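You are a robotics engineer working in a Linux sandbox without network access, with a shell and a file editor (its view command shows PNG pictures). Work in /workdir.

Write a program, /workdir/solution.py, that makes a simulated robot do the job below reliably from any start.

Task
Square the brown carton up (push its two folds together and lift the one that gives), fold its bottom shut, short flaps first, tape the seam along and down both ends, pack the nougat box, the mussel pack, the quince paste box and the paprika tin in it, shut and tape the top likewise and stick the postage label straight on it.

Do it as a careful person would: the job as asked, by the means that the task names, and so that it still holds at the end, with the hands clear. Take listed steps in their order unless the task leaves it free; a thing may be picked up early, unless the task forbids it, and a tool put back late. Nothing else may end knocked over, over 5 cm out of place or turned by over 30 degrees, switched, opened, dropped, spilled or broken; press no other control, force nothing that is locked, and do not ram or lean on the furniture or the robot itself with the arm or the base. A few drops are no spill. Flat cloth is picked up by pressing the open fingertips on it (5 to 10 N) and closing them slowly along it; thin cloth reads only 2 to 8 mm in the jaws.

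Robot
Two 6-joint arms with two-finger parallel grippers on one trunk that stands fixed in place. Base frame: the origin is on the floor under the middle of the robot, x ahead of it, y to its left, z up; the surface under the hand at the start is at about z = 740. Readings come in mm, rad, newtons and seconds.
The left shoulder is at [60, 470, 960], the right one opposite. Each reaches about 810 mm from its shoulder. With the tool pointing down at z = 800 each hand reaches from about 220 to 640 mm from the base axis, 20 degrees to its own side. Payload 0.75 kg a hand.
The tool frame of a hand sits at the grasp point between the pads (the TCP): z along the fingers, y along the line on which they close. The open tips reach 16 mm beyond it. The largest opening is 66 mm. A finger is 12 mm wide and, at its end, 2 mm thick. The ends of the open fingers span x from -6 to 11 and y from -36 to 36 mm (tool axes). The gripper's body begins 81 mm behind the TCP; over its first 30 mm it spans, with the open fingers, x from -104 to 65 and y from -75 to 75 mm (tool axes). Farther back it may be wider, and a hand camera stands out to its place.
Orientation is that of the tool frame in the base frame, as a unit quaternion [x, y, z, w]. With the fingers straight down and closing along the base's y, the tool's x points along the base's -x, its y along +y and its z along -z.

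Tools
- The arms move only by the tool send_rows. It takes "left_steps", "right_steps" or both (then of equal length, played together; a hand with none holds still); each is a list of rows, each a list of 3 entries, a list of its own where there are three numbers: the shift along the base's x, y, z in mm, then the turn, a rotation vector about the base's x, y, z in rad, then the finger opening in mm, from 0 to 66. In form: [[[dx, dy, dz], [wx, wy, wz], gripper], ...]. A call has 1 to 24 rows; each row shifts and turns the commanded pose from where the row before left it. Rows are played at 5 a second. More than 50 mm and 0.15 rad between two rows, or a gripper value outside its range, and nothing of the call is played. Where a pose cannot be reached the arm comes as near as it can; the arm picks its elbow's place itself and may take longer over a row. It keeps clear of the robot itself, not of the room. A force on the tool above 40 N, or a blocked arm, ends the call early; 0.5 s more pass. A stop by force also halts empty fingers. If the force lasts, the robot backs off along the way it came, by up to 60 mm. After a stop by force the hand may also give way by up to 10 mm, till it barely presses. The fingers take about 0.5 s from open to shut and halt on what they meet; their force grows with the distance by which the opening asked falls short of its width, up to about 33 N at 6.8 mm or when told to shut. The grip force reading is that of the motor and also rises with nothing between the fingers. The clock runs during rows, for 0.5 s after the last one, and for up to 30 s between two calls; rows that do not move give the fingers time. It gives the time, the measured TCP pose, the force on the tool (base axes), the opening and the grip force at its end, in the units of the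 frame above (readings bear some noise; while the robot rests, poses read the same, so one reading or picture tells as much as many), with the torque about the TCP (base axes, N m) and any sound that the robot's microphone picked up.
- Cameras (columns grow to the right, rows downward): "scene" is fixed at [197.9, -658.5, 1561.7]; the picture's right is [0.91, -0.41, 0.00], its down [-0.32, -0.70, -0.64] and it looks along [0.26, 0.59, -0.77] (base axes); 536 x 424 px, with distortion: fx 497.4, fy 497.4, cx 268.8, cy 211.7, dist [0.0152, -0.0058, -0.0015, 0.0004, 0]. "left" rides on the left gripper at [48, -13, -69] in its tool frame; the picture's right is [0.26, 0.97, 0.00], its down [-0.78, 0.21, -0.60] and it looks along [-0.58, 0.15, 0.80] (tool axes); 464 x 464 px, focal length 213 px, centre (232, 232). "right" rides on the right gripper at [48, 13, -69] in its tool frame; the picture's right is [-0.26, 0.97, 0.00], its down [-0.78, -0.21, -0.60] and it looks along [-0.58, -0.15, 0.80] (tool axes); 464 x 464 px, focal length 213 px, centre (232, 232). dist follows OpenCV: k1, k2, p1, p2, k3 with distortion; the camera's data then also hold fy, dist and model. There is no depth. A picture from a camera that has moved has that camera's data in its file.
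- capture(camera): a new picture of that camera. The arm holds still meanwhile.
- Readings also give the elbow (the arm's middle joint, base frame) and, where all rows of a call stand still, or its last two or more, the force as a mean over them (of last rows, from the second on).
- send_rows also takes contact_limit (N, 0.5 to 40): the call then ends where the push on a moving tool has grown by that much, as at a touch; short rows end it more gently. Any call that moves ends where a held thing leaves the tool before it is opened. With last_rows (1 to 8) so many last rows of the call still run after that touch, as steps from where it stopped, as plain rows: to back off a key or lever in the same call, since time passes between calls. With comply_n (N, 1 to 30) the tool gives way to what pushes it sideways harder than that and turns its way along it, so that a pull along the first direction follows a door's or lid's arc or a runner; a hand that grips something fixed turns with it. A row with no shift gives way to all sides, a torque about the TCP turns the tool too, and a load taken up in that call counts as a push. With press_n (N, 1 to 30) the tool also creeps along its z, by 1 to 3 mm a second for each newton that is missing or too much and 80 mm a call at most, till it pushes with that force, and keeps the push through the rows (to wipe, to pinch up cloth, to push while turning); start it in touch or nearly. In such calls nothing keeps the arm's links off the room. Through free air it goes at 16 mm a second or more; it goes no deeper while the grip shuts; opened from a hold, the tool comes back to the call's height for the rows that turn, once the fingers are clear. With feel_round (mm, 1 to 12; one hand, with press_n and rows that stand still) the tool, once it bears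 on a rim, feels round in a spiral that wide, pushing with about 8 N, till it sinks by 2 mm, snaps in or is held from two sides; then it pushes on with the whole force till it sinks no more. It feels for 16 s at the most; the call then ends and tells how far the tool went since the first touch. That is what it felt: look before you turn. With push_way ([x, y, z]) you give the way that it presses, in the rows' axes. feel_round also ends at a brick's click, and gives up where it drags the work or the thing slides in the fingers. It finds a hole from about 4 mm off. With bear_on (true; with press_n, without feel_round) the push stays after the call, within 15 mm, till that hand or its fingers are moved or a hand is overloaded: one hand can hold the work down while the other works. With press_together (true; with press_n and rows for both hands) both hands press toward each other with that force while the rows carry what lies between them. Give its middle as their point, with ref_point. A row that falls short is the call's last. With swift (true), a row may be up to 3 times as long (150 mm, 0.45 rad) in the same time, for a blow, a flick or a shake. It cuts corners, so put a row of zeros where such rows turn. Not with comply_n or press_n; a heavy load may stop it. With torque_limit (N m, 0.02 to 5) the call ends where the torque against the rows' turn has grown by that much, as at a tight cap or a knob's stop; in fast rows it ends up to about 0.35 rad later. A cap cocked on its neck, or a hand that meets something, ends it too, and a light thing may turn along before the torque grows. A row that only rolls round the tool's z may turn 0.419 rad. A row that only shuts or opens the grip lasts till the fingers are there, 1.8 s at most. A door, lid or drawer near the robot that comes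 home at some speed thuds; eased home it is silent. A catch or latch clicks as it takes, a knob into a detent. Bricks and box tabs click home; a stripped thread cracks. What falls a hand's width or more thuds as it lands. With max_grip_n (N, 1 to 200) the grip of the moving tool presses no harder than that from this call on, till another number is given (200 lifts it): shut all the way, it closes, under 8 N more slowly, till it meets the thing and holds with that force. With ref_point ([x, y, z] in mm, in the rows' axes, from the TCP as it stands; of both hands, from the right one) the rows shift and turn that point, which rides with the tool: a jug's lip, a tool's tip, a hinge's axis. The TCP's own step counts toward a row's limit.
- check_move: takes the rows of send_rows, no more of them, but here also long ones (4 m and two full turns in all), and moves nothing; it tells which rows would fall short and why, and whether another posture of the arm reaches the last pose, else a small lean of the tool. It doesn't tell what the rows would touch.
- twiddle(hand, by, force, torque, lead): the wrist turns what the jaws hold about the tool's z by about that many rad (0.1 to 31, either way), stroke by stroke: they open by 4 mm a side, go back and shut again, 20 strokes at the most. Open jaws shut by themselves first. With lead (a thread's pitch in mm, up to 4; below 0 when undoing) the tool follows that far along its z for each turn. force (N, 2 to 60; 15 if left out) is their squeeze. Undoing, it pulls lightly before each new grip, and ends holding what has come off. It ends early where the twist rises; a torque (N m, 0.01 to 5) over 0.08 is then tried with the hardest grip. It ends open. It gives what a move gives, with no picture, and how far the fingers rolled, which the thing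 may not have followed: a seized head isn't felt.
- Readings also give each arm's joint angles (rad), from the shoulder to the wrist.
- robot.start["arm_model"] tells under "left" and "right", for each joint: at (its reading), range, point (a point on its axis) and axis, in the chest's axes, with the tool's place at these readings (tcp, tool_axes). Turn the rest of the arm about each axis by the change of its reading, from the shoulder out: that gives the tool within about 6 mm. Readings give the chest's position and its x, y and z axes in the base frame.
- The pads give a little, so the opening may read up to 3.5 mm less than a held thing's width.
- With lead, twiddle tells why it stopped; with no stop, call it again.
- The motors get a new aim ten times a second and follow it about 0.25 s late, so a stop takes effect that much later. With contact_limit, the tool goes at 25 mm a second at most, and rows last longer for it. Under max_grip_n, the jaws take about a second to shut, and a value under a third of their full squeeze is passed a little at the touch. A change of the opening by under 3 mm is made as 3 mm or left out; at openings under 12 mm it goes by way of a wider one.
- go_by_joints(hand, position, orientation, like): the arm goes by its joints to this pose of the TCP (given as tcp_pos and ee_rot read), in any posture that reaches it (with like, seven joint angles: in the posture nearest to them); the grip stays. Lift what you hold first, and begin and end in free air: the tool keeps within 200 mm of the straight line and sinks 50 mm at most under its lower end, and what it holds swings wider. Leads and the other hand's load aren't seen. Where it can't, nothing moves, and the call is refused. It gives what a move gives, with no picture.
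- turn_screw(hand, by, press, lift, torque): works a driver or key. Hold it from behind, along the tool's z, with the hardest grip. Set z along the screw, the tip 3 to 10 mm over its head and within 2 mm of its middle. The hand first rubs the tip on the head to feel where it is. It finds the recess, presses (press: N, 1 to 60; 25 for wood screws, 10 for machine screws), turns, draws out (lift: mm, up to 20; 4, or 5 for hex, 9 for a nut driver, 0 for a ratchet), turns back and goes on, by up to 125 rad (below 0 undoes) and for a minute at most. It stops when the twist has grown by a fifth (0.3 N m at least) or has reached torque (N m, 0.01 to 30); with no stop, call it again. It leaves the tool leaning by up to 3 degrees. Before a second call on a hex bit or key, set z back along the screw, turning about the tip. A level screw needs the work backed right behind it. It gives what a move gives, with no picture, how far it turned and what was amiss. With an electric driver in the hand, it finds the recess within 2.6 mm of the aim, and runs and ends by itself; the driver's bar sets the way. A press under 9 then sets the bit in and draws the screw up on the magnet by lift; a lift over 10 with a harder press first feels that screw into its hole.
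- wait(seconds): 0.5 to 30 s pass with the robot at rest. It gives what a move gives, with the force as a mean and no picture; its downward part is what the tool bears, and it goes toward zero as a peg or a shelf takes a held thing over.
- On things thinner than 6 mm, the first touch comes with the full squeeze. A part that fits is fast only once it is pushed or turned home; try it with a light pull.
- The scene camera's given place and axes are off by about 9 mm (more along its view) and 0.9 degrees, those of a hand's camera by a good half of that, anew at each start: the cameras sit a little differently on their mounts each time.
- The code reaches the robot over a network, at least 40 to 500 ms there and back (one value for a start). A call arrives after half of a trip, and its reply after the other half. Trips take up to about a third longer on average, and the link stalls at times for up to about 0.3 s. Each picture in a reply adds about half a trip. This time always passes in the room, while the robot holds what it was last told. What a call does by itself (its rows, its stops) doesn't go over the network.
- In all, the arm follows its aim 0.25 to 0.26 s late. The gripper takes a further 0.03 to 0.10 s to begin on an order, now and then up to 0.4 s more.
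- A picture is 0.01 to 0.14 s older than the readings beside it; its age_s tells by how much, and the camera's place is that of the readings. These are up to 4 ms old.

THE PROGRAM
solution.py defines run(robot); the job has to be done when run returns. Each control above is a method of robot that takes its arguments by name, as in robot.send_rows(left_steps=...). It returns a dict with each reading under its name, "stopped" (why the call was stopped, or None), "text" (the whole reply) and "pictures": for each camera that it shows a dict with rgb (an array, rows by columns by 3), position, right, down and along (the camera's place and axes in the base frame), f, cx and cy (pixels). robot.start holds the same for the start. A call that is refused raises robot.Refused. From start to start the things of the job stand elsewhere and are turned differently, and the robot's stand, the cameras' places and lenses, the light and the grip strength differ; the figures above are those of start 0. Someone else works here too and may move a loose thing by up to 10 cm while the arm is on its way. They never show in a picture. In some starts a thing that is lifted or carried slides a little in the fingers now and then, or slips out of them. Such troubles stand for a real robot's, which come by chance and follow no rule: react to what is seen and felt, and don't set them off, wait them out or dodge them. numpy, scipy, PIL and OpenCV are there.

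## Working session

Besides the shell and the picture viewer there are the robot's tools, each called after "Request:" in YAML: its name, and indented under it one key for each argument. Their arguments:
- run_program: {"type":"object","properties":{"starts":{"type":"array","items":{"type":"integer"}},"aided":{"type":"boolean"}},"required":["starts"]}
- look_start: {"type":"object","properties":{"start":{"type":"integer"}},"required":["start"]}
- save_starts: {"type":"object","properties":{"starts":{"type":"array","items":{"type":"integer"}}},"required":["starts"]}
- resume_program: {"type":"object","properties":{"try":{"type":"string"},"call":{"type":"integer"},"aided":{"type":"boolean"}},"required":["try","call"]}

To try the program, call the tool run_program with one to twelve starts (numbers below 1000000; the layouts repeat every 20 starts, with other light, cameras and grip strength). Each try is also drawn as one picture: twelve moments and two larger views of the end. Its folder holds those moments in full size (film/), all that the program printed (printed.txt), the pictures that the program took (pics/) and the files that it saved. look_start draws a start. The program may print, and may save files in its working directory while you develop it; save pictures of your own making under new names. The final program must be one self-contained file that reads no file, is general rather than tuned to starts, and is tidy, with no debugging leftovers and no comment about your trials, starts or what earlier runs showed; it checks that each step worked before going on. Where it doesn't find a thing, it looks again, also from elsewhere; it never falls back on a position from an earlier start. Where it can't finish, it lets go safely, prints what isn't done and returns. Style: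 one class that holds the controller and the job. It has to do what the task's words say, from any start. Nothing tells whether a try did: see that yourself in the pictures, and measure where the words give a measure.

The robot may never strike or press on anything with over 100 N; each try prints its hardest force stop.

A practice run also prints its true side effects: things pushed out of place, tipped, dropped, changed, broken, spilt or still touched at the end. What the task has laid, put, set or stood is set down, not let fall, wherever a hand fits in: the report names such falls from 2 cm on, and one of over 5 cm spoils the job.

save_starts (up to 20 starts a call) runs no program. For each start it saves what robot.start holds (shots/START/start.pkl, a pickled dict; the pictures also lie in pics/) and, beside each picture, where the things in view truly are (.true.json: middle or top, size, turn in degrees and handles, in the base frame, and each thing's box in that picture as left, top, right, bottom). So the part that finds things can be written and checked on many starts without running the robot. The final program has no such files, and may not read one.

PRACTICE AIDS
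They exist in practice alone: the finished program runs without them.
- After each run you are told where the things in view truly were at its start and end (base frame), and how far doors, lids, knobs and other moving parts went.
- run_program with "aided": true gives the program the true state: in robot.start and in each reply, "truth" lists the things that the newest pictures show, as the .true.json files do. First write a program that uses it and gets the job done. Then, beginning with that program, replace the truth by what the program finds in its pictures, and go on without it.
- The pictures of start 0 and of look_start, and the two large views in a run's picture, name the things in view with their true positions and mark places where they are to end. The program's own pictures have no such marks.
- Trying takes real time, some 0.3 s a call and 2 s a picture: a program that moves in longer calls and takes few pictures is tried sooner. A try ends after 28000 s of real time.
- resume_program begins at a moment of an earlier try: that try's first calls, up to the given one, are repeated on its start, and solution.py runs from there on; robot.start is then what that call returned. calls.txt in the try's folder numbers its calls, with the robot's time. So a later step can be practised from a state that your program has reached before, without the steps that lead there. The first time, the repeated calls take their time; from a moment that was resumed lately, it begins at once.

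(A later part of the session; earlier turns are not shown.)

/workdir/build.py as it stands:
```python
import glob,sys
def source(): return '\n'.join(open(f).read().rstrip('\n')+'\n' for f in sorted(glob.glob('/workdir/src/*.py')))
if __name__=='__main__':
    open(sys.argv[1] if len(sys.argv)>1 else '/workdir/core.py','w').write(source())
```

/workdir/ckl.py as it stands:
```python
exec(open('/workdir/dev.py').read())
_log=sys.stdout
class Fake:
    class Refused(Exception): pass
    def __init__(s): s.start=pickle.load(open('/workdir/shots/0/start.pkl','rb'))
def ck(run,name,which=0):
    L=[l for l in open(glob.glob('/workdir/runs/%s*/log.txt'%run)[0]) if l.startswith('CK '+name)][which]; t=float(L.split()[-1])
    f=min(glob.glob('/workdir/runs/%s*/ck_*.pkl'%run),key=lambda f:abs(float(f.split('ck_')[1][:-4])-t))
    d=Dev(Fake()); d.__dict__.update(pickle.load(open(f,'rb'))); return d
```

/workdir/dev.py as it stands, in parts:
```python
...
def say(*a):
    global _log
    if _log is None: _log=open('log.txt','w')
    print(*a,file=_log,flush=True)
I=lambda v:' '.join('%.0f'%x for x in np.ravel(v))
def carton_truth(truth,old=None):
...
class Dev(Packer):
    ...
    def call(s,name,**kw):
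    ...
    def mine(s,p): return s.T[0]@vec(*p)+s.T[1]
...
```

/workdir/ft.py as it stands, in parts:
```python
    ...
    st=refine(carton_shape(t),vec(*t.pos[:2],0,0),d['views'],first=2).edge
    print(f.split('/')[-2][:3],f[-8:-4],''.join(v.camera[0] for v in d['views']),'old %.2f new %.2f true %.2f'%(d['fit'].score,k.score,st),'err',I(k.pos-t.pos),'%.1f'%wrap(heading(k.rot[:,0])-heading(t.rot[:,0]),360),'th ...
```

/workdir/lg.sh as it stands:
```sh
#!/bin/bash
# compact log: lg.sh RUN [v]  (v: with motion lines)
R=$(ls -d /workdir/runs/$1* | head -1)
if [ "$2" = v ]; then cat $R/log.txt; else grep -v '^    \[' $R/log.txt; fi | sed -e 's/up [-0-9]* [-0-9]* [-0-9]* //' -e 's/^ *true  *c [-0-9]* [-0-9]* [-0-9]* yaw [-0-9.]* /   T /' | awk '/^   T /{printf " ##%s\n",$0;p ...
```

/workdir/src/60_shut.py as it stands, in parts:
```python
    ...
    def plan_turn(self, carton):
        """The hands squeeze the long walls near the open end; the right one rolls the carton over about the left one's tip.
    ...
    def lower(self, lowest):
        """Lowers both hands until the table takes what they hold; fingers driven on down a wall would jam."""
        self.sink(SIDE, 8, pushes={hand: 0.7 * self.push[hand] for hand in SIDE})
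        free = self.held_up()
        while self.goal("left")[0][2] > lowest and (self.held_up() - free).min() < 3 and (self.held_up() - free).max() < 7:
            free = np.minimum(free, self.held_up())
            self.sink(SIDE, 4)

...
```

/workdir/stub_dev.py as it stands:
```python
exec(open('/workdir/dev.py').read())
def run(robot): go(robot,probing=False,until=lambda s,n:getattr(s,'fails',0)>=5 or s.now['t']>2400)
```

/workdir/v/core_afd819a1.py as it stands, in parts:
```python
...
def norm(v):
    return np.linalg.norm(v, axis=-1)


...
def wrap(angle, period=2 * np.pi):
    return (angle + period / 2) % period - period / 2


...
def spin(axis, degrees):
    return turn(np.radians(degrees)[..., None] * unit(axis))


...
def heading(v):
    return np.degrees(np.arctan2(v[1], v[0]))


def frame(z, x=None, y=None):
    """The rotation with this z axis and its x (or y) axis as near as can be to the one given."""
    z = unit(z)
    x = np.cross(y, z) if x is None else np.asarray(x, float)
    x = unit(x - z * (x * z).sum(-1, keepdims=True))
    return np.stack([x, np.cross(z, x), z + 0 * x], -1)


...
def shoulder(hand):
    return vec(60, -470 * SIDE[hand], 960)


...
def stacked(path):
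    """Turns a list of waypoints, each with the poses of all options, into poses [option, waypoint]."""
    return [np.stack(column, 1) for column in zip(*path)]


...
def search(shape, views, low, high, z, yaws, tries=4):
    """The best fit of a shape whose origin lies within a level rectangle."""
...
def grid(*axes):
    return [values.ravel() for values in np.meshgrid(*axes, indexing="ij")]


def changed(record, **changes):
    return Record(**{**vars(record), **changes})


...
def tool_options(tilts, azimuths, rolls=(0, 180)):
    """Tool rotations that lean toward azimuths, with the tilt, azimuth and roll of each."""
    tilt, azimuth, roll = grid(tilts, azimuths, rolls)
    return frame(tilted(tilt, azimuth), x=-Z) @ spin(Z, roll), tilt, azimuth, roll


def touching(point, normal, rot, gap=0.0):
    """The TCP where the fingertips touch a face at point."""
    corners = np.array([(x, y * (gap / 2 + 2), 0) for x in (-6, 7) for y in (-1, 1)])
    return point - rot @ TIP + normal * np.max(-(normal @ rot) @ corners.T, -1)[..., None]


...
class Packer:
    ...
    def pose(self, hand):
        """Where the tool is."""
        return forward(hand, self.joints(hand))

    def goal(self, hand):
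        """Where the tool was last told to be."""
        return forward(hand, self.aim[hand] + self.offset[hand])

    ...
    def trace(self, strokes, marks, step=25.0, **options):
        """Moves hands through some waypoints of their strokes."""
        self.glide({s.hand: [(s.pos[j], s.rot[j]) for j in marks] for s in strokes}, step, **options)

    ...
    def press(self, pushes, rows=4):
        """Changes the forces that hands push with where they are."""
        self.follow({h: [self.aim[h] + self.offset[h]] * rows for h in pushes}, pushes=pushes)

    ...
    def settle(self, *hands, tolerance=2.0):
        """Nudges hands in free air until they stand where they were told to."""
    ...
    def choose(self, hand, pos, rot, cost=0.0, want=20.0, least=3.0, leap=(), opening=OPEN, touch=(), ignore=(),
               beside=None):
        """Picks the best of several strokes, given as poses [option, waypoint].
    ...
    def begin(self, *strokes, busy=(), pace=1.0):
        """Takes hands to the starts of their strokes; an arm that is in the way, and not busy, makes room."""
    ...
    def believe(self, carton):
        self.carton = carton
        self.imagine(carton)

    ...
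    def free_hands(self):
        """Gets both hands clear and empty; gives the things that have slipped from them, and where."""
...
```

Request:
resume_program:
  try: "114_start167"
  call: 278
  aided: true

```text
start 167: the program ran to its end; ended at 654 s after 45 calls; force stops 1, the hardest at 40 N; side effects: carton is still touched; carton back is still touched; carton front bottom is still touched; picture: runs/118_start167/film.png
truly, at the start (base frame, mm): brown carton middle [395.0, -170.0, 742.0], turned -86.0 degrees; nougat box middle [430.0, 270.0, 759.0], turned -168.0 degrees; brown carton inside top [353.0, -173.0, 816.0], turned -86.0 degrees; mussel pack middle [460.0, 189.0, 762.0], turned -173.0 degrees; quince paste box middle [355.0, 68.0, 766.0], turned -174.0 degrees; paprika tin middle [334.0, 186.0, 781.0], turned -164.0 degrees; postage label middle [481.0, 76.0, 823.0], turned -170.0 degrees; brown carton left bottom flap middle [312.0, -143.0, 748.0], turned to 0.0 degrees (shut 90.0, open 0.0); brown carton left wall middle [393.0, -138.0, 748.0], turned to 2.0 degrees (shut 90.0, open 0.0); brown carton front bottom flap middle [310.0, -176.0, 742.0], turned to 0.0 degrees (shut 90.0, open 0.0); label feeder middle [485.0, 51.0, 785.0], turned -170.0 degrees; brown carton left top flap middle [474.0, -132.0, 748.0], turned to 0.0 degrees (shut 90.0, open 0.0); parcel board middle [418.0, 141.0, 744.0], turned -170.0 degrees; brown carton front top flap middle [480.0, -164.0, 742.0], turned to 0.0 degrees (shut 90.0, open 0.0); brown carton back bottom flap middle [320.0, -321.0, 751.0], turned to 0.0 degrees (shut 90.0, open 0.0); brown carton back wall middle [405.0, -315.0, 751.0], turned to 178.0 degrees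 (shut 90.0, open 0.0)
truly, at the end (base frame, mm): brown carton middle [326.0, -200.0, 885.0], turned -37.0 degrees; nougat box middle [430.0, 270.0, 759.0], turned -168.0 degrees; brown carton inside top [380.0, -157.0, 936.0], turned -37.0 degrees; mussel pack middle [460.0, 189.0, 762.0], turned -173.0 degrees; quince paste box middle [355.0, 68.0, 766.0], turned -174.0 degrees; paprika tin middle [334.0, 186.0, 781.0], turned -164.0 degrees; postage label middle [481.0, 76.0, 823.0], turned -170.0 degrees; brown carton back wall middle [425.0, -91.0, 906.0], turned to 92.7 degrees (shut 90.0, open 0.0); brown carton front bottom flap middle [357.0, -187.0, 935.0], turned to 90.3 degrees (shut 90.0, open 0.0); brown carton back top flap middle [412.0, -64.0, 827.0], turned to 0.2 degrees (shut 90.0, open 0.0); brown carton back bottom flap middle [409.0, -135.0, 945.0], turned to 89.9 degrees (shut 90.0, open 0.0); brown carton right bottom flap middle [436.0, -199.0, 914.0], turned to 90.0 degrees (shut 90.0, open 0.0); brown carton left bottom flap middle [329.0, -121.0, 959.0], turned to 90.0 degrees (shut 90.0, open 0.0); brown carton right wall middle [456.0, -206.0, 861.0], turned to 87.3 degrees (shut 90.0, open 0.0); brown carton front top flap middle [316.0, -168.0, 806.0], turned to 7.8 degrees (shut 90.0, open 0.0); brown carton left wall middle [295.0, -84.0, 930.0], turned to 87.3 degrees (shut 90.0, open 0.0)
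truly, parts that move: brown carton left bottom flap turns from 90 (shut) to 0 (open) degrees: 0 at the start, 0 to 90 on the way, 90 at the end; brown carton left wall turns from 90 (shut) to 0 (open) degrees: 2 at the start, 2 to 87.4 on the way, 87.3 at the end; brown carton front bottom flap turns from 90 (shut) to 0 (open) degrees: 0 at the start, 0 to 90.3 on the way, 90.3 at the end; brown carton left top flap turns from 90 (shut) to 0 (open) degrees: 0 at the start, -1.2 to 0 on the way, -1.2 at the end; brown carton front top flap turns from 90 (shut) to 0 (open) degrees: 0 at the start, -0.4 to 9.7 on the way, 7.8 at the end; brown carton back bottom flap turns from 90 (shut) to 0 (open) degrees: 0 at the start, 0 to 90 on the way, 89.9 at the end; brown carton back wall turns from 90 (shut) to 0 (open) degrees: 178 at the start, 92.7 to 178 on the way, 92.7 at the end; brown carton right bottom flap turns from 90 (shut) to 0 (open) degrees: 90.1 at the start, 90 to 90.1 on the way, 90 at the end
```

```bash
cd /workdir; for r in 117 118; do cat runs/${r}_*/log.txt | awk '/^          roll/{printf " %s\n",$0;p=0;next}{if(p)printf "\n";printf "%s",$0;p=1}END{print ""}' | sed 's/  */ /g' | cut -c1-170; done
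```

```text
loaded /workdir/runs/114_start165/ck_584.60.pkl
 [311] fit 0.32 c 369 -230 860 yaw -13.2 up -0 -100 0 th 90 fl 90 90 90 90 | 0 0 0 0 (lrs, 1 s)
 true c 376 -231 861 yaw -11.9 up 0 -100 -0 th 87 fl 90 90 90 91 | 1 -0 0 -1 err -7 1 -1 -1.3
 [312] follow2:5 l 389 -129 848 e -1 1 -1 F -11 14 3 gap 0.0 | r 347 -336 842 e 0 -1 1 F -5 -0 7 roll 0 yaw -12 side -0
 [314] follow2:5 l 387 -140 847 e -0 1 -1 F -12 19 2 gap 0.0 | r 350 -324 841 e 1 -1 -0 F -5 -0 7 roll 0 yaw -12 side -0
 [316] follow2:5 l 385 -142 847 e -2 -1 -2 F -11 33 1 gap 0.0 | r 350 -322 841 e 1 1 -1 F -3 -17 2 roll -0 yaw -13 side -0
 [318] follow2:5 l 382 -142 848 e -5 0 -22 F 6 6 -7 gap 0.0 | r 348 -319 862 e -2 2 -1 F 4 -14 -9 roll -0 yaw -13 side -8
 [320] follow2:5 l 379 -142 854 e -8 0 -34 F 14 -12 -15 gap 0.0 | r 344 -318 880 e -4 3 -0 F 5 -5 -10 roll -4 yaw -14 side -9
 [322] follow2:5 l 378 -142 859 e -8 0 -43 F 19 -21 -18 gap 0.0 | r 345 -319 893 e -3 2 -1 F 5 -5 -9 roll -7 yaw -13 side -8
 [324] follow2:5 l 379 -141 863 e -8 1 -46 F 20 -21 -19 gap 0.0 | r 347 -319 898 e -1 2 -1 F -5 -3 6 roll 1 yaw -11 side -7
 [326] STOPPED stopped in row 2 (left hand): the force on the tool passed its limit at 40 N (the readings are from after the stop); the commanded pose is n
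 [326] follow2:5 l 380 -140 862 e 0 0 0 F -1 3 -0 gap 0.0 | r 347 -319 894 e 0 0 0 F 5 -2 -11 roll 0 yaw -13 side -2
orkdir/v/core_afd819a1.py", line 970, in follow
 raise RuntimeError(reply["stopped"] or f"the {short[0]} hand fell short")
RuntimeError: stopped in row 2 (left hand): the force on the tool passed its limit at 40 N (the readings are from after the stop); the commanded pose is now the measured 

loaded /workdir/runs/114_start167/ck_602.80.pkl
 [287] fit 0.27 c 363 -156 860 yaw -19.2 up -0 -100 0 th 90 fl 90 90 90 90 | 0 0 0 0 (lrs, 0 s)
 true c 367 -158 861 yaw -19.9 up 0 -100 -0 th 87 fl 90 90 90 90 | 1 1 0 -1 err -4 2 -1 0.7
 [288] follow2:5 l 396 -54 845 e 1 4 -2 F -8 10 3 gap 0.0 | r 325 -256 847 e -0 -0 0 F -7 -4 5 roll 0 yaw -20 side -0
 [293] follow2:5 l 388 -71 843 e -2 -1 -4 F -10 10 4 gap 0.0 | r 329 -244 844 e -0 1 -2 F -6 -5 4 roll 0 yaw -20 side -0
 [295] follow2:5 l 389 -73 843 e -2 -3 -4 F -4 24 4 gap 0.0 | r 330 -243 845 e -0 2 -2 F -12 -17 4 roll 0 yaw -19 side -0
 [297] follow2:5 l 390 -72 862 e 0 1 -7 F 4 15 -8 gap 0.0 | r 329 -242 870 e -1 1 2 F -8 -16 -9 roll 0 yaw -19 side -3
 [299] follow2:5 l 391 -73 879 e 1 0 -7 F 4 17 -8 gap 0.0 | r 332 -244 883 e -0 0 -2 F -16 -16 3 roll 0 yaw -19 side -2
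 [301] follow2:5 l 390 -73 896 e 1 0 -5 F 4 16 -7 gap 0.0 | r 334 -246 895 e 1 -1 -2 F -14 -16 4 roll 0 yaw -18 side -1
 [303] follow2:5 l 390 -73 906 e 1 0 -1 F 10 12 -6 gap 0.0 | r 336 -246 899 e 3 -1 -2 F -1 -14 5 roll -3 yaw -17 side 1
 [305] follow2:5 l 384 -77 905 e -5 -4 0 F 1 19 6 gap 0.0 | r 340 -248 895 e 7 -4 -1 F 1 -20 6 roll 0 yaw -9 side 11
 [307] follow2:5 l 387 -76 897 e -2 -3 5 F 8 15 8 gap 0.0 | r 341 -248 884 e 10 -5 2 F 1 -23 10 roll -0 yaw -15 side 15
 [309] follow2:5 l 388 -79 911 e -2 -5 14 F 4 13 0 gap 0.0 | r 332 -243 882 e 2 -0 -5 F 2 -14 -15 roll -0 yaw -20 side 20
 [311] follow2:5 l 389 -78 902 e -1 -4 10 F 6 14 10 gap 0.0 | r 330 -242 877 e 0 0 -5 F 0 -17 2 roll 0 yaw -25 side 20
 [313] follow2:5 l 392 -76 901 e 2 -3 9 F 10 12 10 gap 0.0 | r 328 -240 880 e -0 2 -2 F -3 -15 -14 roll -4 yaw -32 side 17
 [315] follow2:5 l 397 -74 900 e 7 -1 11 F 12 12 9 gap 0.0 | r 330 -240 890 e 2 3 9 F -3 -16 0 roll -13 yaw -35 side 16
 [317] follow2:5 l 404 -71 897 e 15 2 18 F 15 14 13 gap 0.0 | r 331 -234 898 e 3 8 24 F -12 -18 16 roll -14 yaw -37 side 14
 [319] follow2:5 l 408 -69 897 e 19 4 24 F -4 8 2 gap 0.0 | r 336 -235 905 e 8 8 35 F -7 -4 8 roll -17 yaw -39 side 11
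 [321] follow2:5 l 414 -66 898 e 24 7 29 F 2 6 4 gap 0.0 | r 344 -233 911 e 15 10 46 F -8 -5 29 roll -19 yaw -40 side 8
 [323] STOPPED stopped in row 2 (right hand): the force on the tool passed its limit at 40 N (the readings are from after the stop); the commanded pose is 
rkdir/v/core_afd819a1.py", line 970, in follow
 raise RuntimeError(reply["stopped"] or f"the {short[0]} hand fell short")
RuntimeError: stopped in row 2 (right hand): the force on the tool passed its limit at 40 N (the readings are from after the stop); the commanded pose is now the measured
```

```bash
cd /workdir; export OMP_NUM_THREADS=1 OPENBLAS_NUM_THREADS=1; cp src/60_shut.py v/60_new.py; cp old/src_114/60_shut.py src/60_shut.py; cat > t25.py <<'E'
exec(open('/workdir/ckl.py').read())
import re
Dev.talk=False
for log in sorted(glob.glob('/workdir/runs/*/log.txt')):
    run=log.split('/')[-2]
    if int(run[:3])<85: continue
    L=open(log).read().split('\n'); idx=[i for i,l in enumerate(L) if l.startswith('CK roll_over')]
    for w,i in enumerate(idx):
        j=next((k for k in range(i+1,len(L)) if L[k].startswith(('CK','=='))),len(L)); seg=L[i:j]
        out='ok ' if j<len(L) and L[j].startswith('== pack') else 'BAD'
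        f=[l.split(' : ')[1][:50] for l in seg if 'FAILED' in l]
        lag=[int(re.search(r' e \S+ \S+ (\S+) F',l).group(1)) for l in seg if ' roll_over:' in l and '| r' in l]
        try:
            d=ck(run,'roll_over',w); d.talk=False; l,r=d.plan_turn(d.carton)
        except Exception as e: print(run,out,'noplan',e); continue
        k=d.carton; across=k.rot[:,2]*np.sign(k.rot[1,2])
        _,tilt,az,roll=tool_options([45,52,60,68],vec(-15,0,15,30),[0,30,60,120,150,180,210,240,300,330])
        early,late,aside,kk,rr=grid([15,25,35],[15,25,35],[-20,0,20],range(2 if k.rot[2,1]<-.7 else 1),[0,180]); i=r.index
        print(run[:3],run[9:],out,'at',I(k.pos[:2]),'%.0f'%wrap(heading(k.rot[:,0]),180),'up %.0f'%k.rot[2,1],'| L',tilt[l.index],az[l.index],roll[l.index],'reach %.0f'%norm((l.pos[2]-shoulder('left'))[:2]),'lag',min(lag+[0]),'| R',early[i],late[i],aside[i],'way',kk[i],'roll',rr[i],f,flush=True)
E
python3 t25.py; cp v/60_new.py src/60_shut.py
```

```text
089 6 ok  at 381 -167 -25 up -1 | L 52 15.0 210 reach 657 lag -13 | R 35 15 0 way 1 roll 0 []
092 2 ok  at 372 -146 -30 up -1 | L 52 15.0 210 reach 642 lag -12 | R 15 35 0 way 0 roll 0 []
096 100 ok  at 365 -180 -23 up -1 | L 52 0.0 150 reach 660 lag -9 | R 35 25 0 way 1 roll 180 []
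096 101 ok  at 372 -192 -20 up -1 | L 52 15.0 330 reach 668 lag -8 | R 15 35 0 way 0 roll 0 []
096 104 BAD at 352 -142 -22 up -1 | L 52 0.0 210 reach 619 lag -3 | R 15 35 0 way 0 roll 0 ['stopped in row 3 (right hand): the force on the to']
096_start104 BAD noplan the right hand cannot get there
096_start104 BAD noplan the right hand cannot get there
096_start104 BAD noplan the right hand cannot get there
096 104 BAD at 346 -116 -25 up -1 | L 52 0.0 300 reach 598 lag 0 | R 35 25 0 way 1 roll 180 []
096 108 BAD at 372 -143 -27 up -1 | L 52 15.0 210 reach 635 lag -7 | R 35 25 0 way 1 roll 180 ['stopped in row 3 (right hand): the force on the to']
096 108 BAD at 348 -129 -26 up -1 | L 52 0.0 300 reach 612 lag -6 | R 25 35 0 way 0 roll 0 ['the carton slid from the hands @ roll_over:2123']
096 108 BAD at 349 -142 -24 up -1 | L 52 0.0 30 reach 621 lag -4 | R 15 35 0 way 0 roll 0 ['the carton slid from the hands @ roll_over:2123']
096 108 BAD at 365 -133 -15 up -1 | L 52 0.0 30 reach 610 lag -2 | R 15 35 0 way 0 roll 0 ['the carton slid from the hands @ roll_over:2123']
096 108 BAD at 418 -144 -29 up -1 | L 60 30.0 0 reach 662 lag 0 | R 35 15 0 way 1 roll 0 []
100 102 ok  at 350 -136 -26 up -1 | L 52 15.0 240 reach 616 lag -7 | R 15 35 0 way 0 roll 0 []
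100 103 ok  at 408 -186 -28 up -1 | L 60 30.0 330 reach 690 lag -11 | R 35 15 0 way 1 roll 0 []
100 107 ok  at 376 -174 -19 up -1 | L 52 15.0 0 reach 652 lag -7 | R 35 25 0 way 1 roll 180 []
100 109 ok  at 364 -167 -18 up -1 | L 52 15.0 180 reach 640 lag -10 | R 35 15 0 way 1 roll 0 []
101 111 ok  at 406 -224 -18 up -1 | L 52 15.0 330 reach 710 lag -38 | R 35 15 0 way 1 roll 0 []
101 122 ok  at 360 -137 -30 up -1 | L 52 15.0 210 reach 628 lag -10 | R 15 35 0 way 0 roll 0 []
101 123 ok  at 413 -177 -31 up -1 | L 60 30.0 330 reach 689 lag -30 | R 35 15 0 way 1 roll 0 []
101 125 BAD at 345 -229 -16 up -1 | L 45 30.0 180 reach 681 lag -6 | R 15 35 0 way 0 roll 0 ['the carton is not as it should be @ see_carton:141']
101 125 BAD at 357 -240 -11 up 0 | L 45 30.0 180 reach 682 lag 0 | R 15 25 0 way 0 roll 180 ['the carton is not as it should be @ see_carton:141']
101 126 ok  at 365 -165 -20 up -1 | L 52 15.0 180 reach 640 lag -5 | R 35 15 0 way 1 roll 0 []
101 127 ok  at 374 -169 -19 up -1 | L 52 15.0 0 reach 647 lag -12 | R 35 25 0 way 1 roll 180 []
101 129 ok  at 367 -170 -20 up -1 | L 52 15.0 180 reach 645 lag -9 | R 35 15 0 way 1 roll 0 []
101_start130 BAD noplan the right hand cannot get there
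104 151 BAD at 416 -203 -5 up -1 | L 45 15.0 330 reach 686 lag -40 | R 35 25 0 way 0 roll 0 ['stopped in row 3 (left hand): the arm was blocked;']
104 151 BAD at 409 -201 -4 up -1 | L 45 0.0 330 reach 680 lag -4 | R 35 25 0 way 0 roll 0 ['stopped in row 3 (right hand): the arm was blocked']
104 151 ok  at 416 -154 4 up -1 | L 45 0.0 330 reach 636 lag -11 | R 15 15 0 way 0 roll 0 []
104 152 ok  at 406 -156 -31 up -1 | L 60 30.0 0 reach 667 lag -17 | R 35 15 0 way 1 roll 0 []
104 158 BAD at 363 -202 -21 up -1 | L 52 15.0 330 reach 674 lag -54 | R 35 25 0 way 1 roll 180 []
104 158 BAD at 369 -211 -24 up -1 | L 45 15.0 330 reach 688 lag -20 | R 35 25 0 way 1 roll 180 ['stopped in row 3 (left hand): the force on the too']
104 158 ok  at 366 -223 -11 up -1 | L 52 15.0 0 reach 681 lag -13 | R 15 35 0 way 0 roll 0 []
104 159 ok  at 351 -203 -17 up -1 | L 52 15.0 0 reach 664 lag -10 | R 15 35 0 way 0 roll 0 []
110 142 BAD at 360 -141 -26 up -1 | L 52 15.0 210 reach 625 lag 0 | R 35 25 0 way 1 roll 180 []
114 165 BAD at 370 -231 -13 up -1 | L 45 15.0 330 reach 693 lag -48 | R 15 35 0 way 0 roll 0 []
114 165 BAD at 386 -236 -12 up -1 | L 45 15.0 330 reach 705 lag -40 | R 15 35 0 way 0 roll 0 ['stopped in row 3 (left hand): the force on the too']
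114 165 BAD at 365 -234 -10 up -1 | L 45 30.0 180 reach 689 lag -48 | R 15 35 0 way 0 roll 0 ['stopped in row 3 (left hand): the arm was blocked ']
114 165 ok  at 360 -232 -12 up -1 | L 52 30.0 180 reach 686 lag -10 | R 15 35 0 way 0 roll 0 []
114 167 BAD at 362 -157 -20 up -1 | L 52 15.0 0 reach 633 lag -7 | R 35 25 0 way 1 roll 180 ['stopped in row 3 (right hand): the arm was blocked']
114 167 ok  at 386 -174 -9 up -1 | L 52 15.0 0 reach 647 lag -10 | R 15 35 0 way 0 roll 0 []
114 170 ok  at 398 -226 -2 up -1 | L 52 15.0 180 reach 692 lag -5 | R 15 15 0 way 0 roll 0 []
114 174 ok  at 366 -181 -16 up -1 | L 52 15.0 180 reach 649 lag -12 | R 15 35 0 way 0 roll 0 []
114 175 ok  at 417 -181 -34 up -1 | L 60 30.0 180 reach 698 lag -6 | R 35 15 0 way 1 roll 0 []
114 176 ok  at 362 -201 -15 up -1 | L 45 15.0 60 reach 666 lag -10 | R 35 15 0 way 1 roll 0 []
114 179 BAD at 350 -189 -19 up -1 | L 52 15.0 0 reach 652 lag -3 | R 35 25 0 way 1 roll 180 ['stopped in row 3 (right hand): the arm was blocked']
114 179 ok  at 391 -198 -1 up -1 | L 52 0.0 30 reach 664 lag -12 | R 15 15 0 way 0 roll 0 []
```

```bash
cd /workdir; W=150 ./lg.sh 104_start151 v | awk '/^== turning/{p=1} /^== packing/{p=0} p' | grep -v "sink\|fit" | sed -n 12,36p; sed -n '/^def hand_balls/,/^$/p' src/*.py
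```

```text
    [346] roll_over:2177 l 421 -112 844 e -0 0 -4 F -10 31 2 gap 0.0 | r 407 -295 844 e -1 2 -2 F -7 -15 4 
    [347] roll_over:2182 l 420 -112 848 e -1 0 -22 F 4 9 -8 gap 0.0 | r 405 -292 868 e -2 3 -0 F -3 -12 -5 
    [348] roll_over:2182 l 414 -113 848 e -7 -1 -40 F 11 -3 -12 gap 0.0 | r 402 -289 886 e -3 6 1 F 8 -11 -3 
  [349] STOPPED stopped in row 3 (left hand): the arm was blocked; the commanded pose is now the measured one
  FAILED roll_over  : stopped in row 3 (left hand): the arm was blocked; the commanded pose is now the measured one @ follow:956 < glide:975 < trace:9
    [350] withdraw:1561 r 378 -348 923 e -0 1 -1 F 10 1 -7 
    [351] withdraw:1561 l 406 -56 887 e -0 0 -6 F 12 -13 -3 gap 0.0 
    [353] travel:1198 l 338 -59 1062 e -3 0 -4 F 6 -9 5 
  place 404 -221 2 strain 3.6 now 409 -201 -4 strain 8.0 (10 s)
CK roll_over  call 358 t 718
    [367] roll_over:2174 l 415 -98 844 e -1 -1 -4 F -12 15 4 gap 0.0 | r 401 -306 845 e -1 0 -1 F 2 -1 3 
    [371] roll_over:2176 l 413 -109 850 e -2 1 2 F -15 16 1 gap 0.0 | r 402 -293 846 e -1 1 -0 F -9 -2 4 
    [372] roll_over:2177 l 414 -110 849 e -0 0 1 F -17 35 2 gap 0.0 | r 402 -293 846 e -0 1 -0 F -10 -16 3 
    [373] roll_over:2182 l 415 -109 872 e 0 1 2 F 9 6 -7 gap 0.0 | r 403 -292 869 e 0 1 2 F -2 -15 -7 
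    [374] roll_over:2182 l 415 -109 886 e 0 1 -1 F -1 18 -8 gap 0.0 | r 399 -291 887 e -1 2 2 F 9 -14 -4 
    [375] roll_over:2182 l 415 -109 899 e 0 1 -3 F -3 18 -9 gap 0.0 | r 398 -291 899 e -0 2 2 F 2 -14 6 
    [376] roll_over:2182 l 416 -109 912 e 1 0 3 F 12 4 -3 gap 0.0 | r 399 -292 901 e -0 1 -0 F -10 -15 7 
    [377] roll_over:2182 l 412 -113 912 e -2 -3 6 F 4 9 5 gap 0.0 | r 395 -287 892 e -5 5 -4 F -10 -7 4 
    [378] roll_over:2182 l 414 -114 904 e -0 -4 10 F 7 5 7 gap 0.0 | r 398 -288 882 e -4 4 -0 F -10 -10 9 
    [379] roll_over:2182 l 411 -117 913 e -4 -7 15 F -0 10 -3 gap 0.0 | r 400 -288 882 e -3 4 -4 F -9 -9 2 
    [380] roll_over:2182 l 410 -117 906 e -5 -7 13 F 2 11 8 gap 0.0 | r 401 -289 878 e -2 3 -4 F -9 -10 3 
    [381] roll_over:2182 l 409 -117 904 e -5 -7 12 F 0 13 7 gap 0.0 | r 406 -291 881 e 2 2 -1 F -2 -14 -5 
    [382] roll_over:2182 l 408 -117 901 e -6 -7 10 F -2 16 7 gap 0.0 | r 411 -293 888 e 6 -0 6 F 0 -14 2 
    [383] roll_over:2182 l 408 -116 894 e -7 -7 14 F 0 13 11 gap 0.0 | r 418 -297 893 e 13 -4 19 F 12 -19 15 
  [384] STOPPED stopped in row 3 (right hand): the arm was blocked (hand on something outside); the commanded pose is now the measured one
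def hand_balls(hand, opening):
    """Balls that fill the fingers, and balls that fill the rest of the hand, in the tool frame."""
    fingers, body = [], []
    for side in (-1, 1):
        for z in (15, 6, -4, -15, -27, -40):
            radius, half = 1 + (16 - z) * 0.197, 5 + (16 - z) * 0.41
            fingers += [(x * (half - radius), side * (opening / 2 + radius), z, radius) for x in (-1, 0, 1)]
        body += [(x, side * (opening / 2 + 12), -64, 14) for x in (-9, 9)]
        body += [(-95, side * 15, -107, 10), (-95, side * 15, -133, 10)]
    body += [(x, y, -91, 12) for x in (-24, 14) for y in np.linspace(-64, 64, 7)]
    body += [(x, 13 * SIDE[hand], -84, 16) for x in (34, 51)]
    body += [(x, 0, -120, 25) for x in (-45, -78)]
    body += [(0, 0, z, 35) for z in (-120, -155, -190, -220)]
    return np.array(fingers, float), np.array(body, float)
```

```bash
cd /workdir; cat > x_roll.py <<'E'
exec(open('/workdir/dev.py').read())
def true_now(s):
    s.call('capture',camera='scene'); return carton_truth([t for t in s.fresh if t['t']>=s.now['t']-.01],s.k)
def trial(d,early,way,rroll,ltilt,laz,lroll,force=18,opening=OPEN):
    carton=d.carton; across=carton.rot[:,2]*np.sign(carton.rot[1,2]); ahead=np.cross(across,Z); pivot=carton.pos+23*carton.rot[:,1]
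    marks=[(pivot+60*Z,30,0),(pivot,12,0),(pivot,0,0)]+[(vec(*pivot[:2],d.table+h),0,a) for h,a in((120,0),(135,15),(148,30),(150,42))]
    rot=tool_options([ltilt],[heading(-across)+laz],[lroll])[0]
    pos=np.stack([touching(c+(HALF_WIDE+off)*across,across,rot) for c,off,_ in marks],1)
    left=d.choose('left',pos,rot[:,None],0,opening=0,ignore=('carton',),least=-5)
    path=[]
    for c,off,a in marks:
        tips=spin(across,way*a)@ahead; f=across-np.tan(np.radians(early*np.cos(np.radians(a))))*Z
        r=(frame(f-tips*(f@tips),y=tips)@spin(Z,rroll))[None]; path.append((touching(c-(HALF_WIDE+off)*across,-across,r,opening),r))
    right=d.choose('right',*stacked(path),0,ignore=('carton',),least=-5,opening=opening)
    st=[left,right]; d.begin(*st); d.trace(st,[1]); d.settle(*SIDE); d.trace(st,[2],5); d.press({h:force*SIDE[h]*across for h in SIDE})
    for s in st: s.pos+=across*((d.pose(s.hand)[0]-d.goal(s.hand)[0])@across)
    out=[]
    for js in([3,4],[5],[6],[5,4,3]):
        d.trace(st,js,12); k=true_now(d); out.append('%.0f/%.0f'%(np.degrees(np.arctan2(k.rot[2,0],-k.rot[2,1])),np.degrees(k.rot[2,2])))
    d.lower(pivot[2]-10); d.press({h:np.zeros(3) for h in SIDE}); d.trace(st,[1,0]); k=true_now(d)
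    d.believe(changed(carton,pos=vec(*d.mine(k.pos)[:2],carton.pos[2]),rot=spin(Z,wrap(heading(d.T[0]@k.rot[:,0])-heading(carton.rot[:,0]),360))@carton.rot))
    return out
def run(robot):
    d=Dev(robot); d.talk=False
    for a in TRIALS:
        try: say('TRIAL',a,trial(d,*a),I(d.carton.pos),'%.0f'%wrap(heading(d.carton.rot[:,0]),180))
        except RuntimeError as e: say('TRIAL',a,e); d.free_hands()
E
cat > solution.py <<'E'
TRIALS=[(35,1,180,52,15,0),(35,1,0,52,15,0),(15,1,180,52,15,0),(15,-1,0,52,15,0),(35,-1,0,52,15,0),(25,1,180,52,15,0),(35,1,180,52,15,60),(35,1,180,52,15,300),(35,1,180,52,15,180),(35,1,180,68,15,0),(35,1,180,52,15,0,10),(35,1,180,52,15,0)]
exec(open('/workdir/x_roll.py').read())
E
```

```text
(no output)
```

Request:
resume_program:
  try: "114_start167"
  call: 278
  aided: true

```text
start 167: the program ran to its end; ended at 923 s after 236 calls; force stops 6, the hardest at 52 N; side effects: none; picture: runs/119_start167/film.png
truly, at the start (base frame, mm): brown carton middle [395.0, -170.0, 742.0], turned -86.0 degrees; nougat box middle [430.0, 270.0, 759.0], turned -168.0 degrees; brown carton inside top [353.0, -173.0, 816.0], turned -86.0 degrees; mussel pack middle [460.0, 189.0, 762.0], turned -173.0 degrees; quince paste box middle [355.0, 68.0, 766.0], turned -174.0 degrees; paprika tin middle [334.0, 186.0, 781.0], turned -164.0 degrees; postage label middle [481.0, 76.0, 823.0], turned -170.0 degrees; brown carton left bottom flap middle [312.0, -143.0, 748.0], turned to 0.0 degrees (shut 90.0, open 0.0); brown carton left wall middle [393.0, -138.0, 748.0], turned to 2.0 degrees (shut 90.0, open 0.0); brown carton front bottom flap middle [310.0, -176.0, 742.0], turned to 0.0 degrees (shut 90.0, open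 0.0); label feeder middle [485.0, 51.0, 785.0], turned -170.0 degrees; brown carton left top flap middle [474.0, -132.0, 748.0], turned to 0.0 degrees (shut 90.0, open 0.0); parcel board middle [418.0, 141.0, 744.0], turned -170.0 degrees; brown carton front top flap middle [480.0, -164.0, 742.0], turned to 0.0 degrees (shut 90.0, open 0.0); brown carton back bottom flap middle [320.0, -321.0, 751.0], turned to 0.0 degrees (shut 90.0, open 0.0); brown carton back wall middle [405.0, -315.0, 751.0], turned to 178.0 degrees (shut 90.0, open 0.0)
truly, at the end (base frame, mm): brown carton middle [376.0, -211.0, 861.0], turned -20.0 degrees; nougat box middle [430.0, 270.0, 759.0], turned -168.0 degrees; brown carton inside top [402.0, -141.0, 904.0], turned -20.0 degrees; mussel pack middle [460.0, 189.0, 762.0], turned -173.0 degrees; quince paste box middle [355.0, 68.0, 766.0], turned -174.0 degrees; paprika tin middle [334.0, 186.0, 781.0], turned -164.0 degrees; postage label middle [481.0, 76.0, 823.0], turned -170.0 degrees; brown carton back wall middle [433.0, -74.0, 861.0], turned to 92.6 degrees (shut 90.0, open 0.0); brown carton front bottom flap middle [389.0, -176.0, 910.0], turned to 89.9 degrees (shut 90.0, open 0.0); brown carton back bottom flap middle [421.0, -108.0, 910.0], turned to 89.6 degrees (shut 90.0, open 0.0); brown carton right bottom flap middle [471.0, -165.0, 906.0], turned to 89.7 degrees (shut 90.0, open 0.0); label feeder middle [486.0, 51.0, 785.0], turned -170.0 degrees; brown carton left bottom flap middle [339.0, -119.0, 906.0], turned to 89.7 degrees (shut 90.0, open 0.0); brown carton back top flap middle [433.0, -75.0, 776.0], turned to 2.0 degrees (shut 90.0, open 0.0); brown carton right wall middle [505.0, -179.0, 861.0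], turned to 87.4 degrees (shut 90.0, open 0.0); brown carton left wall middle [305.0, -105.0, 861.0], turned to 87.4 degrees (shut 90.0, open 0.0)
truly, parts that move: brown carton left bottom flap turns from 90 (shut) to 0 (open) degrees: 0 at the start, 0 to 90 on the way, 89.7 at the end; brown carton left wall turns from 90 (shut) to 0 (open) degrees: 2 at the start, 2 to 87.4 on the way, 87.4 at the end; brown carton front bottom flap turns from 90 (shut) to 0 (open) degrees: 0 at the start, 0 to 90.3 on the way, 89.9 at the end; brown carton left top flap turns from 90 (shut) to 0 (open) degrees: 0 at the start, -1.2 to 0.1 on the way, 0.1 at the end; brown carton front top flap turns from 90 (shut) to 0 (open) degrees: 0 at the start, -3 to 0.9 on the way, -0.3 at the end; brown carton back bottom flap turns from 90 (shut) to 0 (open) degrees: 0 at the start, 0 to 90 on the way, 89.6 at the end; brown carton back wall turns from 90 (shut) to 0 (open) degrees: 178 at the start, 92.6 to 178 on the way, 92.6 at the end; brown carton right bottom flap turns from 90 (shut) to 0 (open) degrees: 90.1 at the start, 89.7 to 90.1 on the way, 89.7 at the end
```

```bash
cd /workdir; cat runs/119_*/log.txt | cut -c1-170; cat runs/119_*/printed.txt | tail -5
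```

```text
loaded /workdir/runs/114_start167/ck_602.80.pkl
  [294] STOPPED stopped in row 9 (right hand): the force on the tool passed its limit at 51 N (the readings are from after the stop); the commanded pose is 
TRIAL (35, 1, 180, 52, 15, 0) stopped in row 9 (right hand): the force on the tool passed its limit at 51 N (the readings are from after the stop); the commanded pose is 
TRIAL (35, 1, 0, 52, 15, 0) ['0/-2', '-0/-1', '-4/-0', '-0/-1'] 371 -154 860 -21
TRIAL (15, 1, 180, 52, 15, 0) ['-15/-0', '-30/0', '-43/0', '-0/-1'] 372 -152 860 -21
TRIAL (15, -1, 0, 52, 15, 0) ['16/-7', '31/-7', '43/-4', '1/-6'] 376 -149 860 -21
  [396] STOPPED stopped in row 9 (right hand): the force on the tool passed its limit at 40 N (the readings are from after the stop); the commanded pose is 
TRIAL (35, -1, 0, 52, 15, 0) stopped in row 9 (right hand): the force on the tool passed its limit at 40 N (the readings are from after the stop); the commanded pose is n
TRIAL (25, 1, 180, 52, 15, 0) ['0/0', '-2/0', '-5/0', '0/0'] 390 -153 860 -21
  [439] STOPPED stopped in row 9 (right hand): the force on the tool passed its limit at 49 N (the readings are from after the stop); the commanded pose is 
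TRIAL (35, 1, 180, 52, 15, 60) stopped in row 9 (right hand): the force on the tool passed its limit at 49 N (the readings are from after the stop); the commanded pose is
TRIAL (35, 1, 180, 52, 15, 300) ['0/-0', '0/0', '-4/-1', '3/0'] 397 -153 860 -21
  [480] STOPPED stopped in row 9 (right hand): the force on the tool passed its limit at 49 N (the readings are from after the stop); the commanded pose is 
TRIAL (35, 1, 180, 52, 15, 180) stopped in row 9 (right hand): the force on the tool passed its limit at 49 N (the readings are from after the stop); the commanded pose i
TRIAL (35, 1, 180, 68, 15, 0) the left hand cannot get there
  [497] STOPPED stopped in row 9 (right hand): the force on the tool passed its limit at 52 N (the readings are from after the stop); the commanded pose is 
TRIAL (35, 1, 180, 52, 15, 0, 10) stopped in row 9 (right hand): the force on the tool passed its limit at 52 N (the readings are from after the stop); the commanded pose
  [512] STOPPED stopped in row 9 (right hand): the force on the tool passed its limit at 49 N (the readings are from after the stop); the commanded pose is 
TRIAL (35, 1, 180, 52, 15, 0) stopped in row 9 (right hand): the force on the tool passed its limit at 49 N (the readings are from after the stop); the commanded pose is 
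```

```bash
cd /workdir; export OMP_NUM_THREADS=1 OPENBLAS_NUM_THREADS=1; cp src/60_shut.py v/60_new.py; cp old/src_114/60_shut.py src/60_shut.py; sed -i "s/'lag',min(lag+\[0\])/'wrist %.0f'%norm((l.pos[2]-HAND*l.rot[2][:,2]-shoulder('left'))[:2]),'lag',min(lag+[0])/" t25.py; python3 t25.py | grep wrist | sed 's/.*| L/L/; s/| R.*//' | sort -k8 -n | awk '{printf "%s/%s:%s  ",$6,$8,$10}'; cp v/60_new.py src/60_shut.py; grep -n "0.022\|655\|force = 18" src/60_shut.py
```

```text
647/508:-10  616/512:-7  633/516:-7  636/517:-11  610/518:-2  640/518:-10  649/521:-12  640/522:-5  625/522:0  652/526:-3  645/526:-9  647/527:-12  662/530:0  652/531:-7  598/532:0  686/532:-10  664/534:-12  664/534:-10  628/536:-10  635/536:-7  667/538:-17  681/540:-13  619/542:-3  692/543:-5  681/544:-6  682/544:0  666/547:-10  612/548:-6  689/549:-48  621/549:-4  668/549:-8  690/550:-11  642/551:-12  657/553:-13  674/553:-54  686/557:-40  689/558:-30  693/569:-48  680/570:-4  698/574:-6  705/582:-40  660/583:-9  688/585:-20  710/587:-38  251:        cost += np.maximum(norm((pos[:, 2] - shoulder("left"))[:, :2]) - 655, 0) / 8
256:            tips = unit(spin(across, way * angle) @ ahead + 0.022 * np.outer(way, across))
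280:            force = 18 if self.held_up()[0] > -12 else 10  # an arm that is stretched out cannot lift while it pushes hard
```

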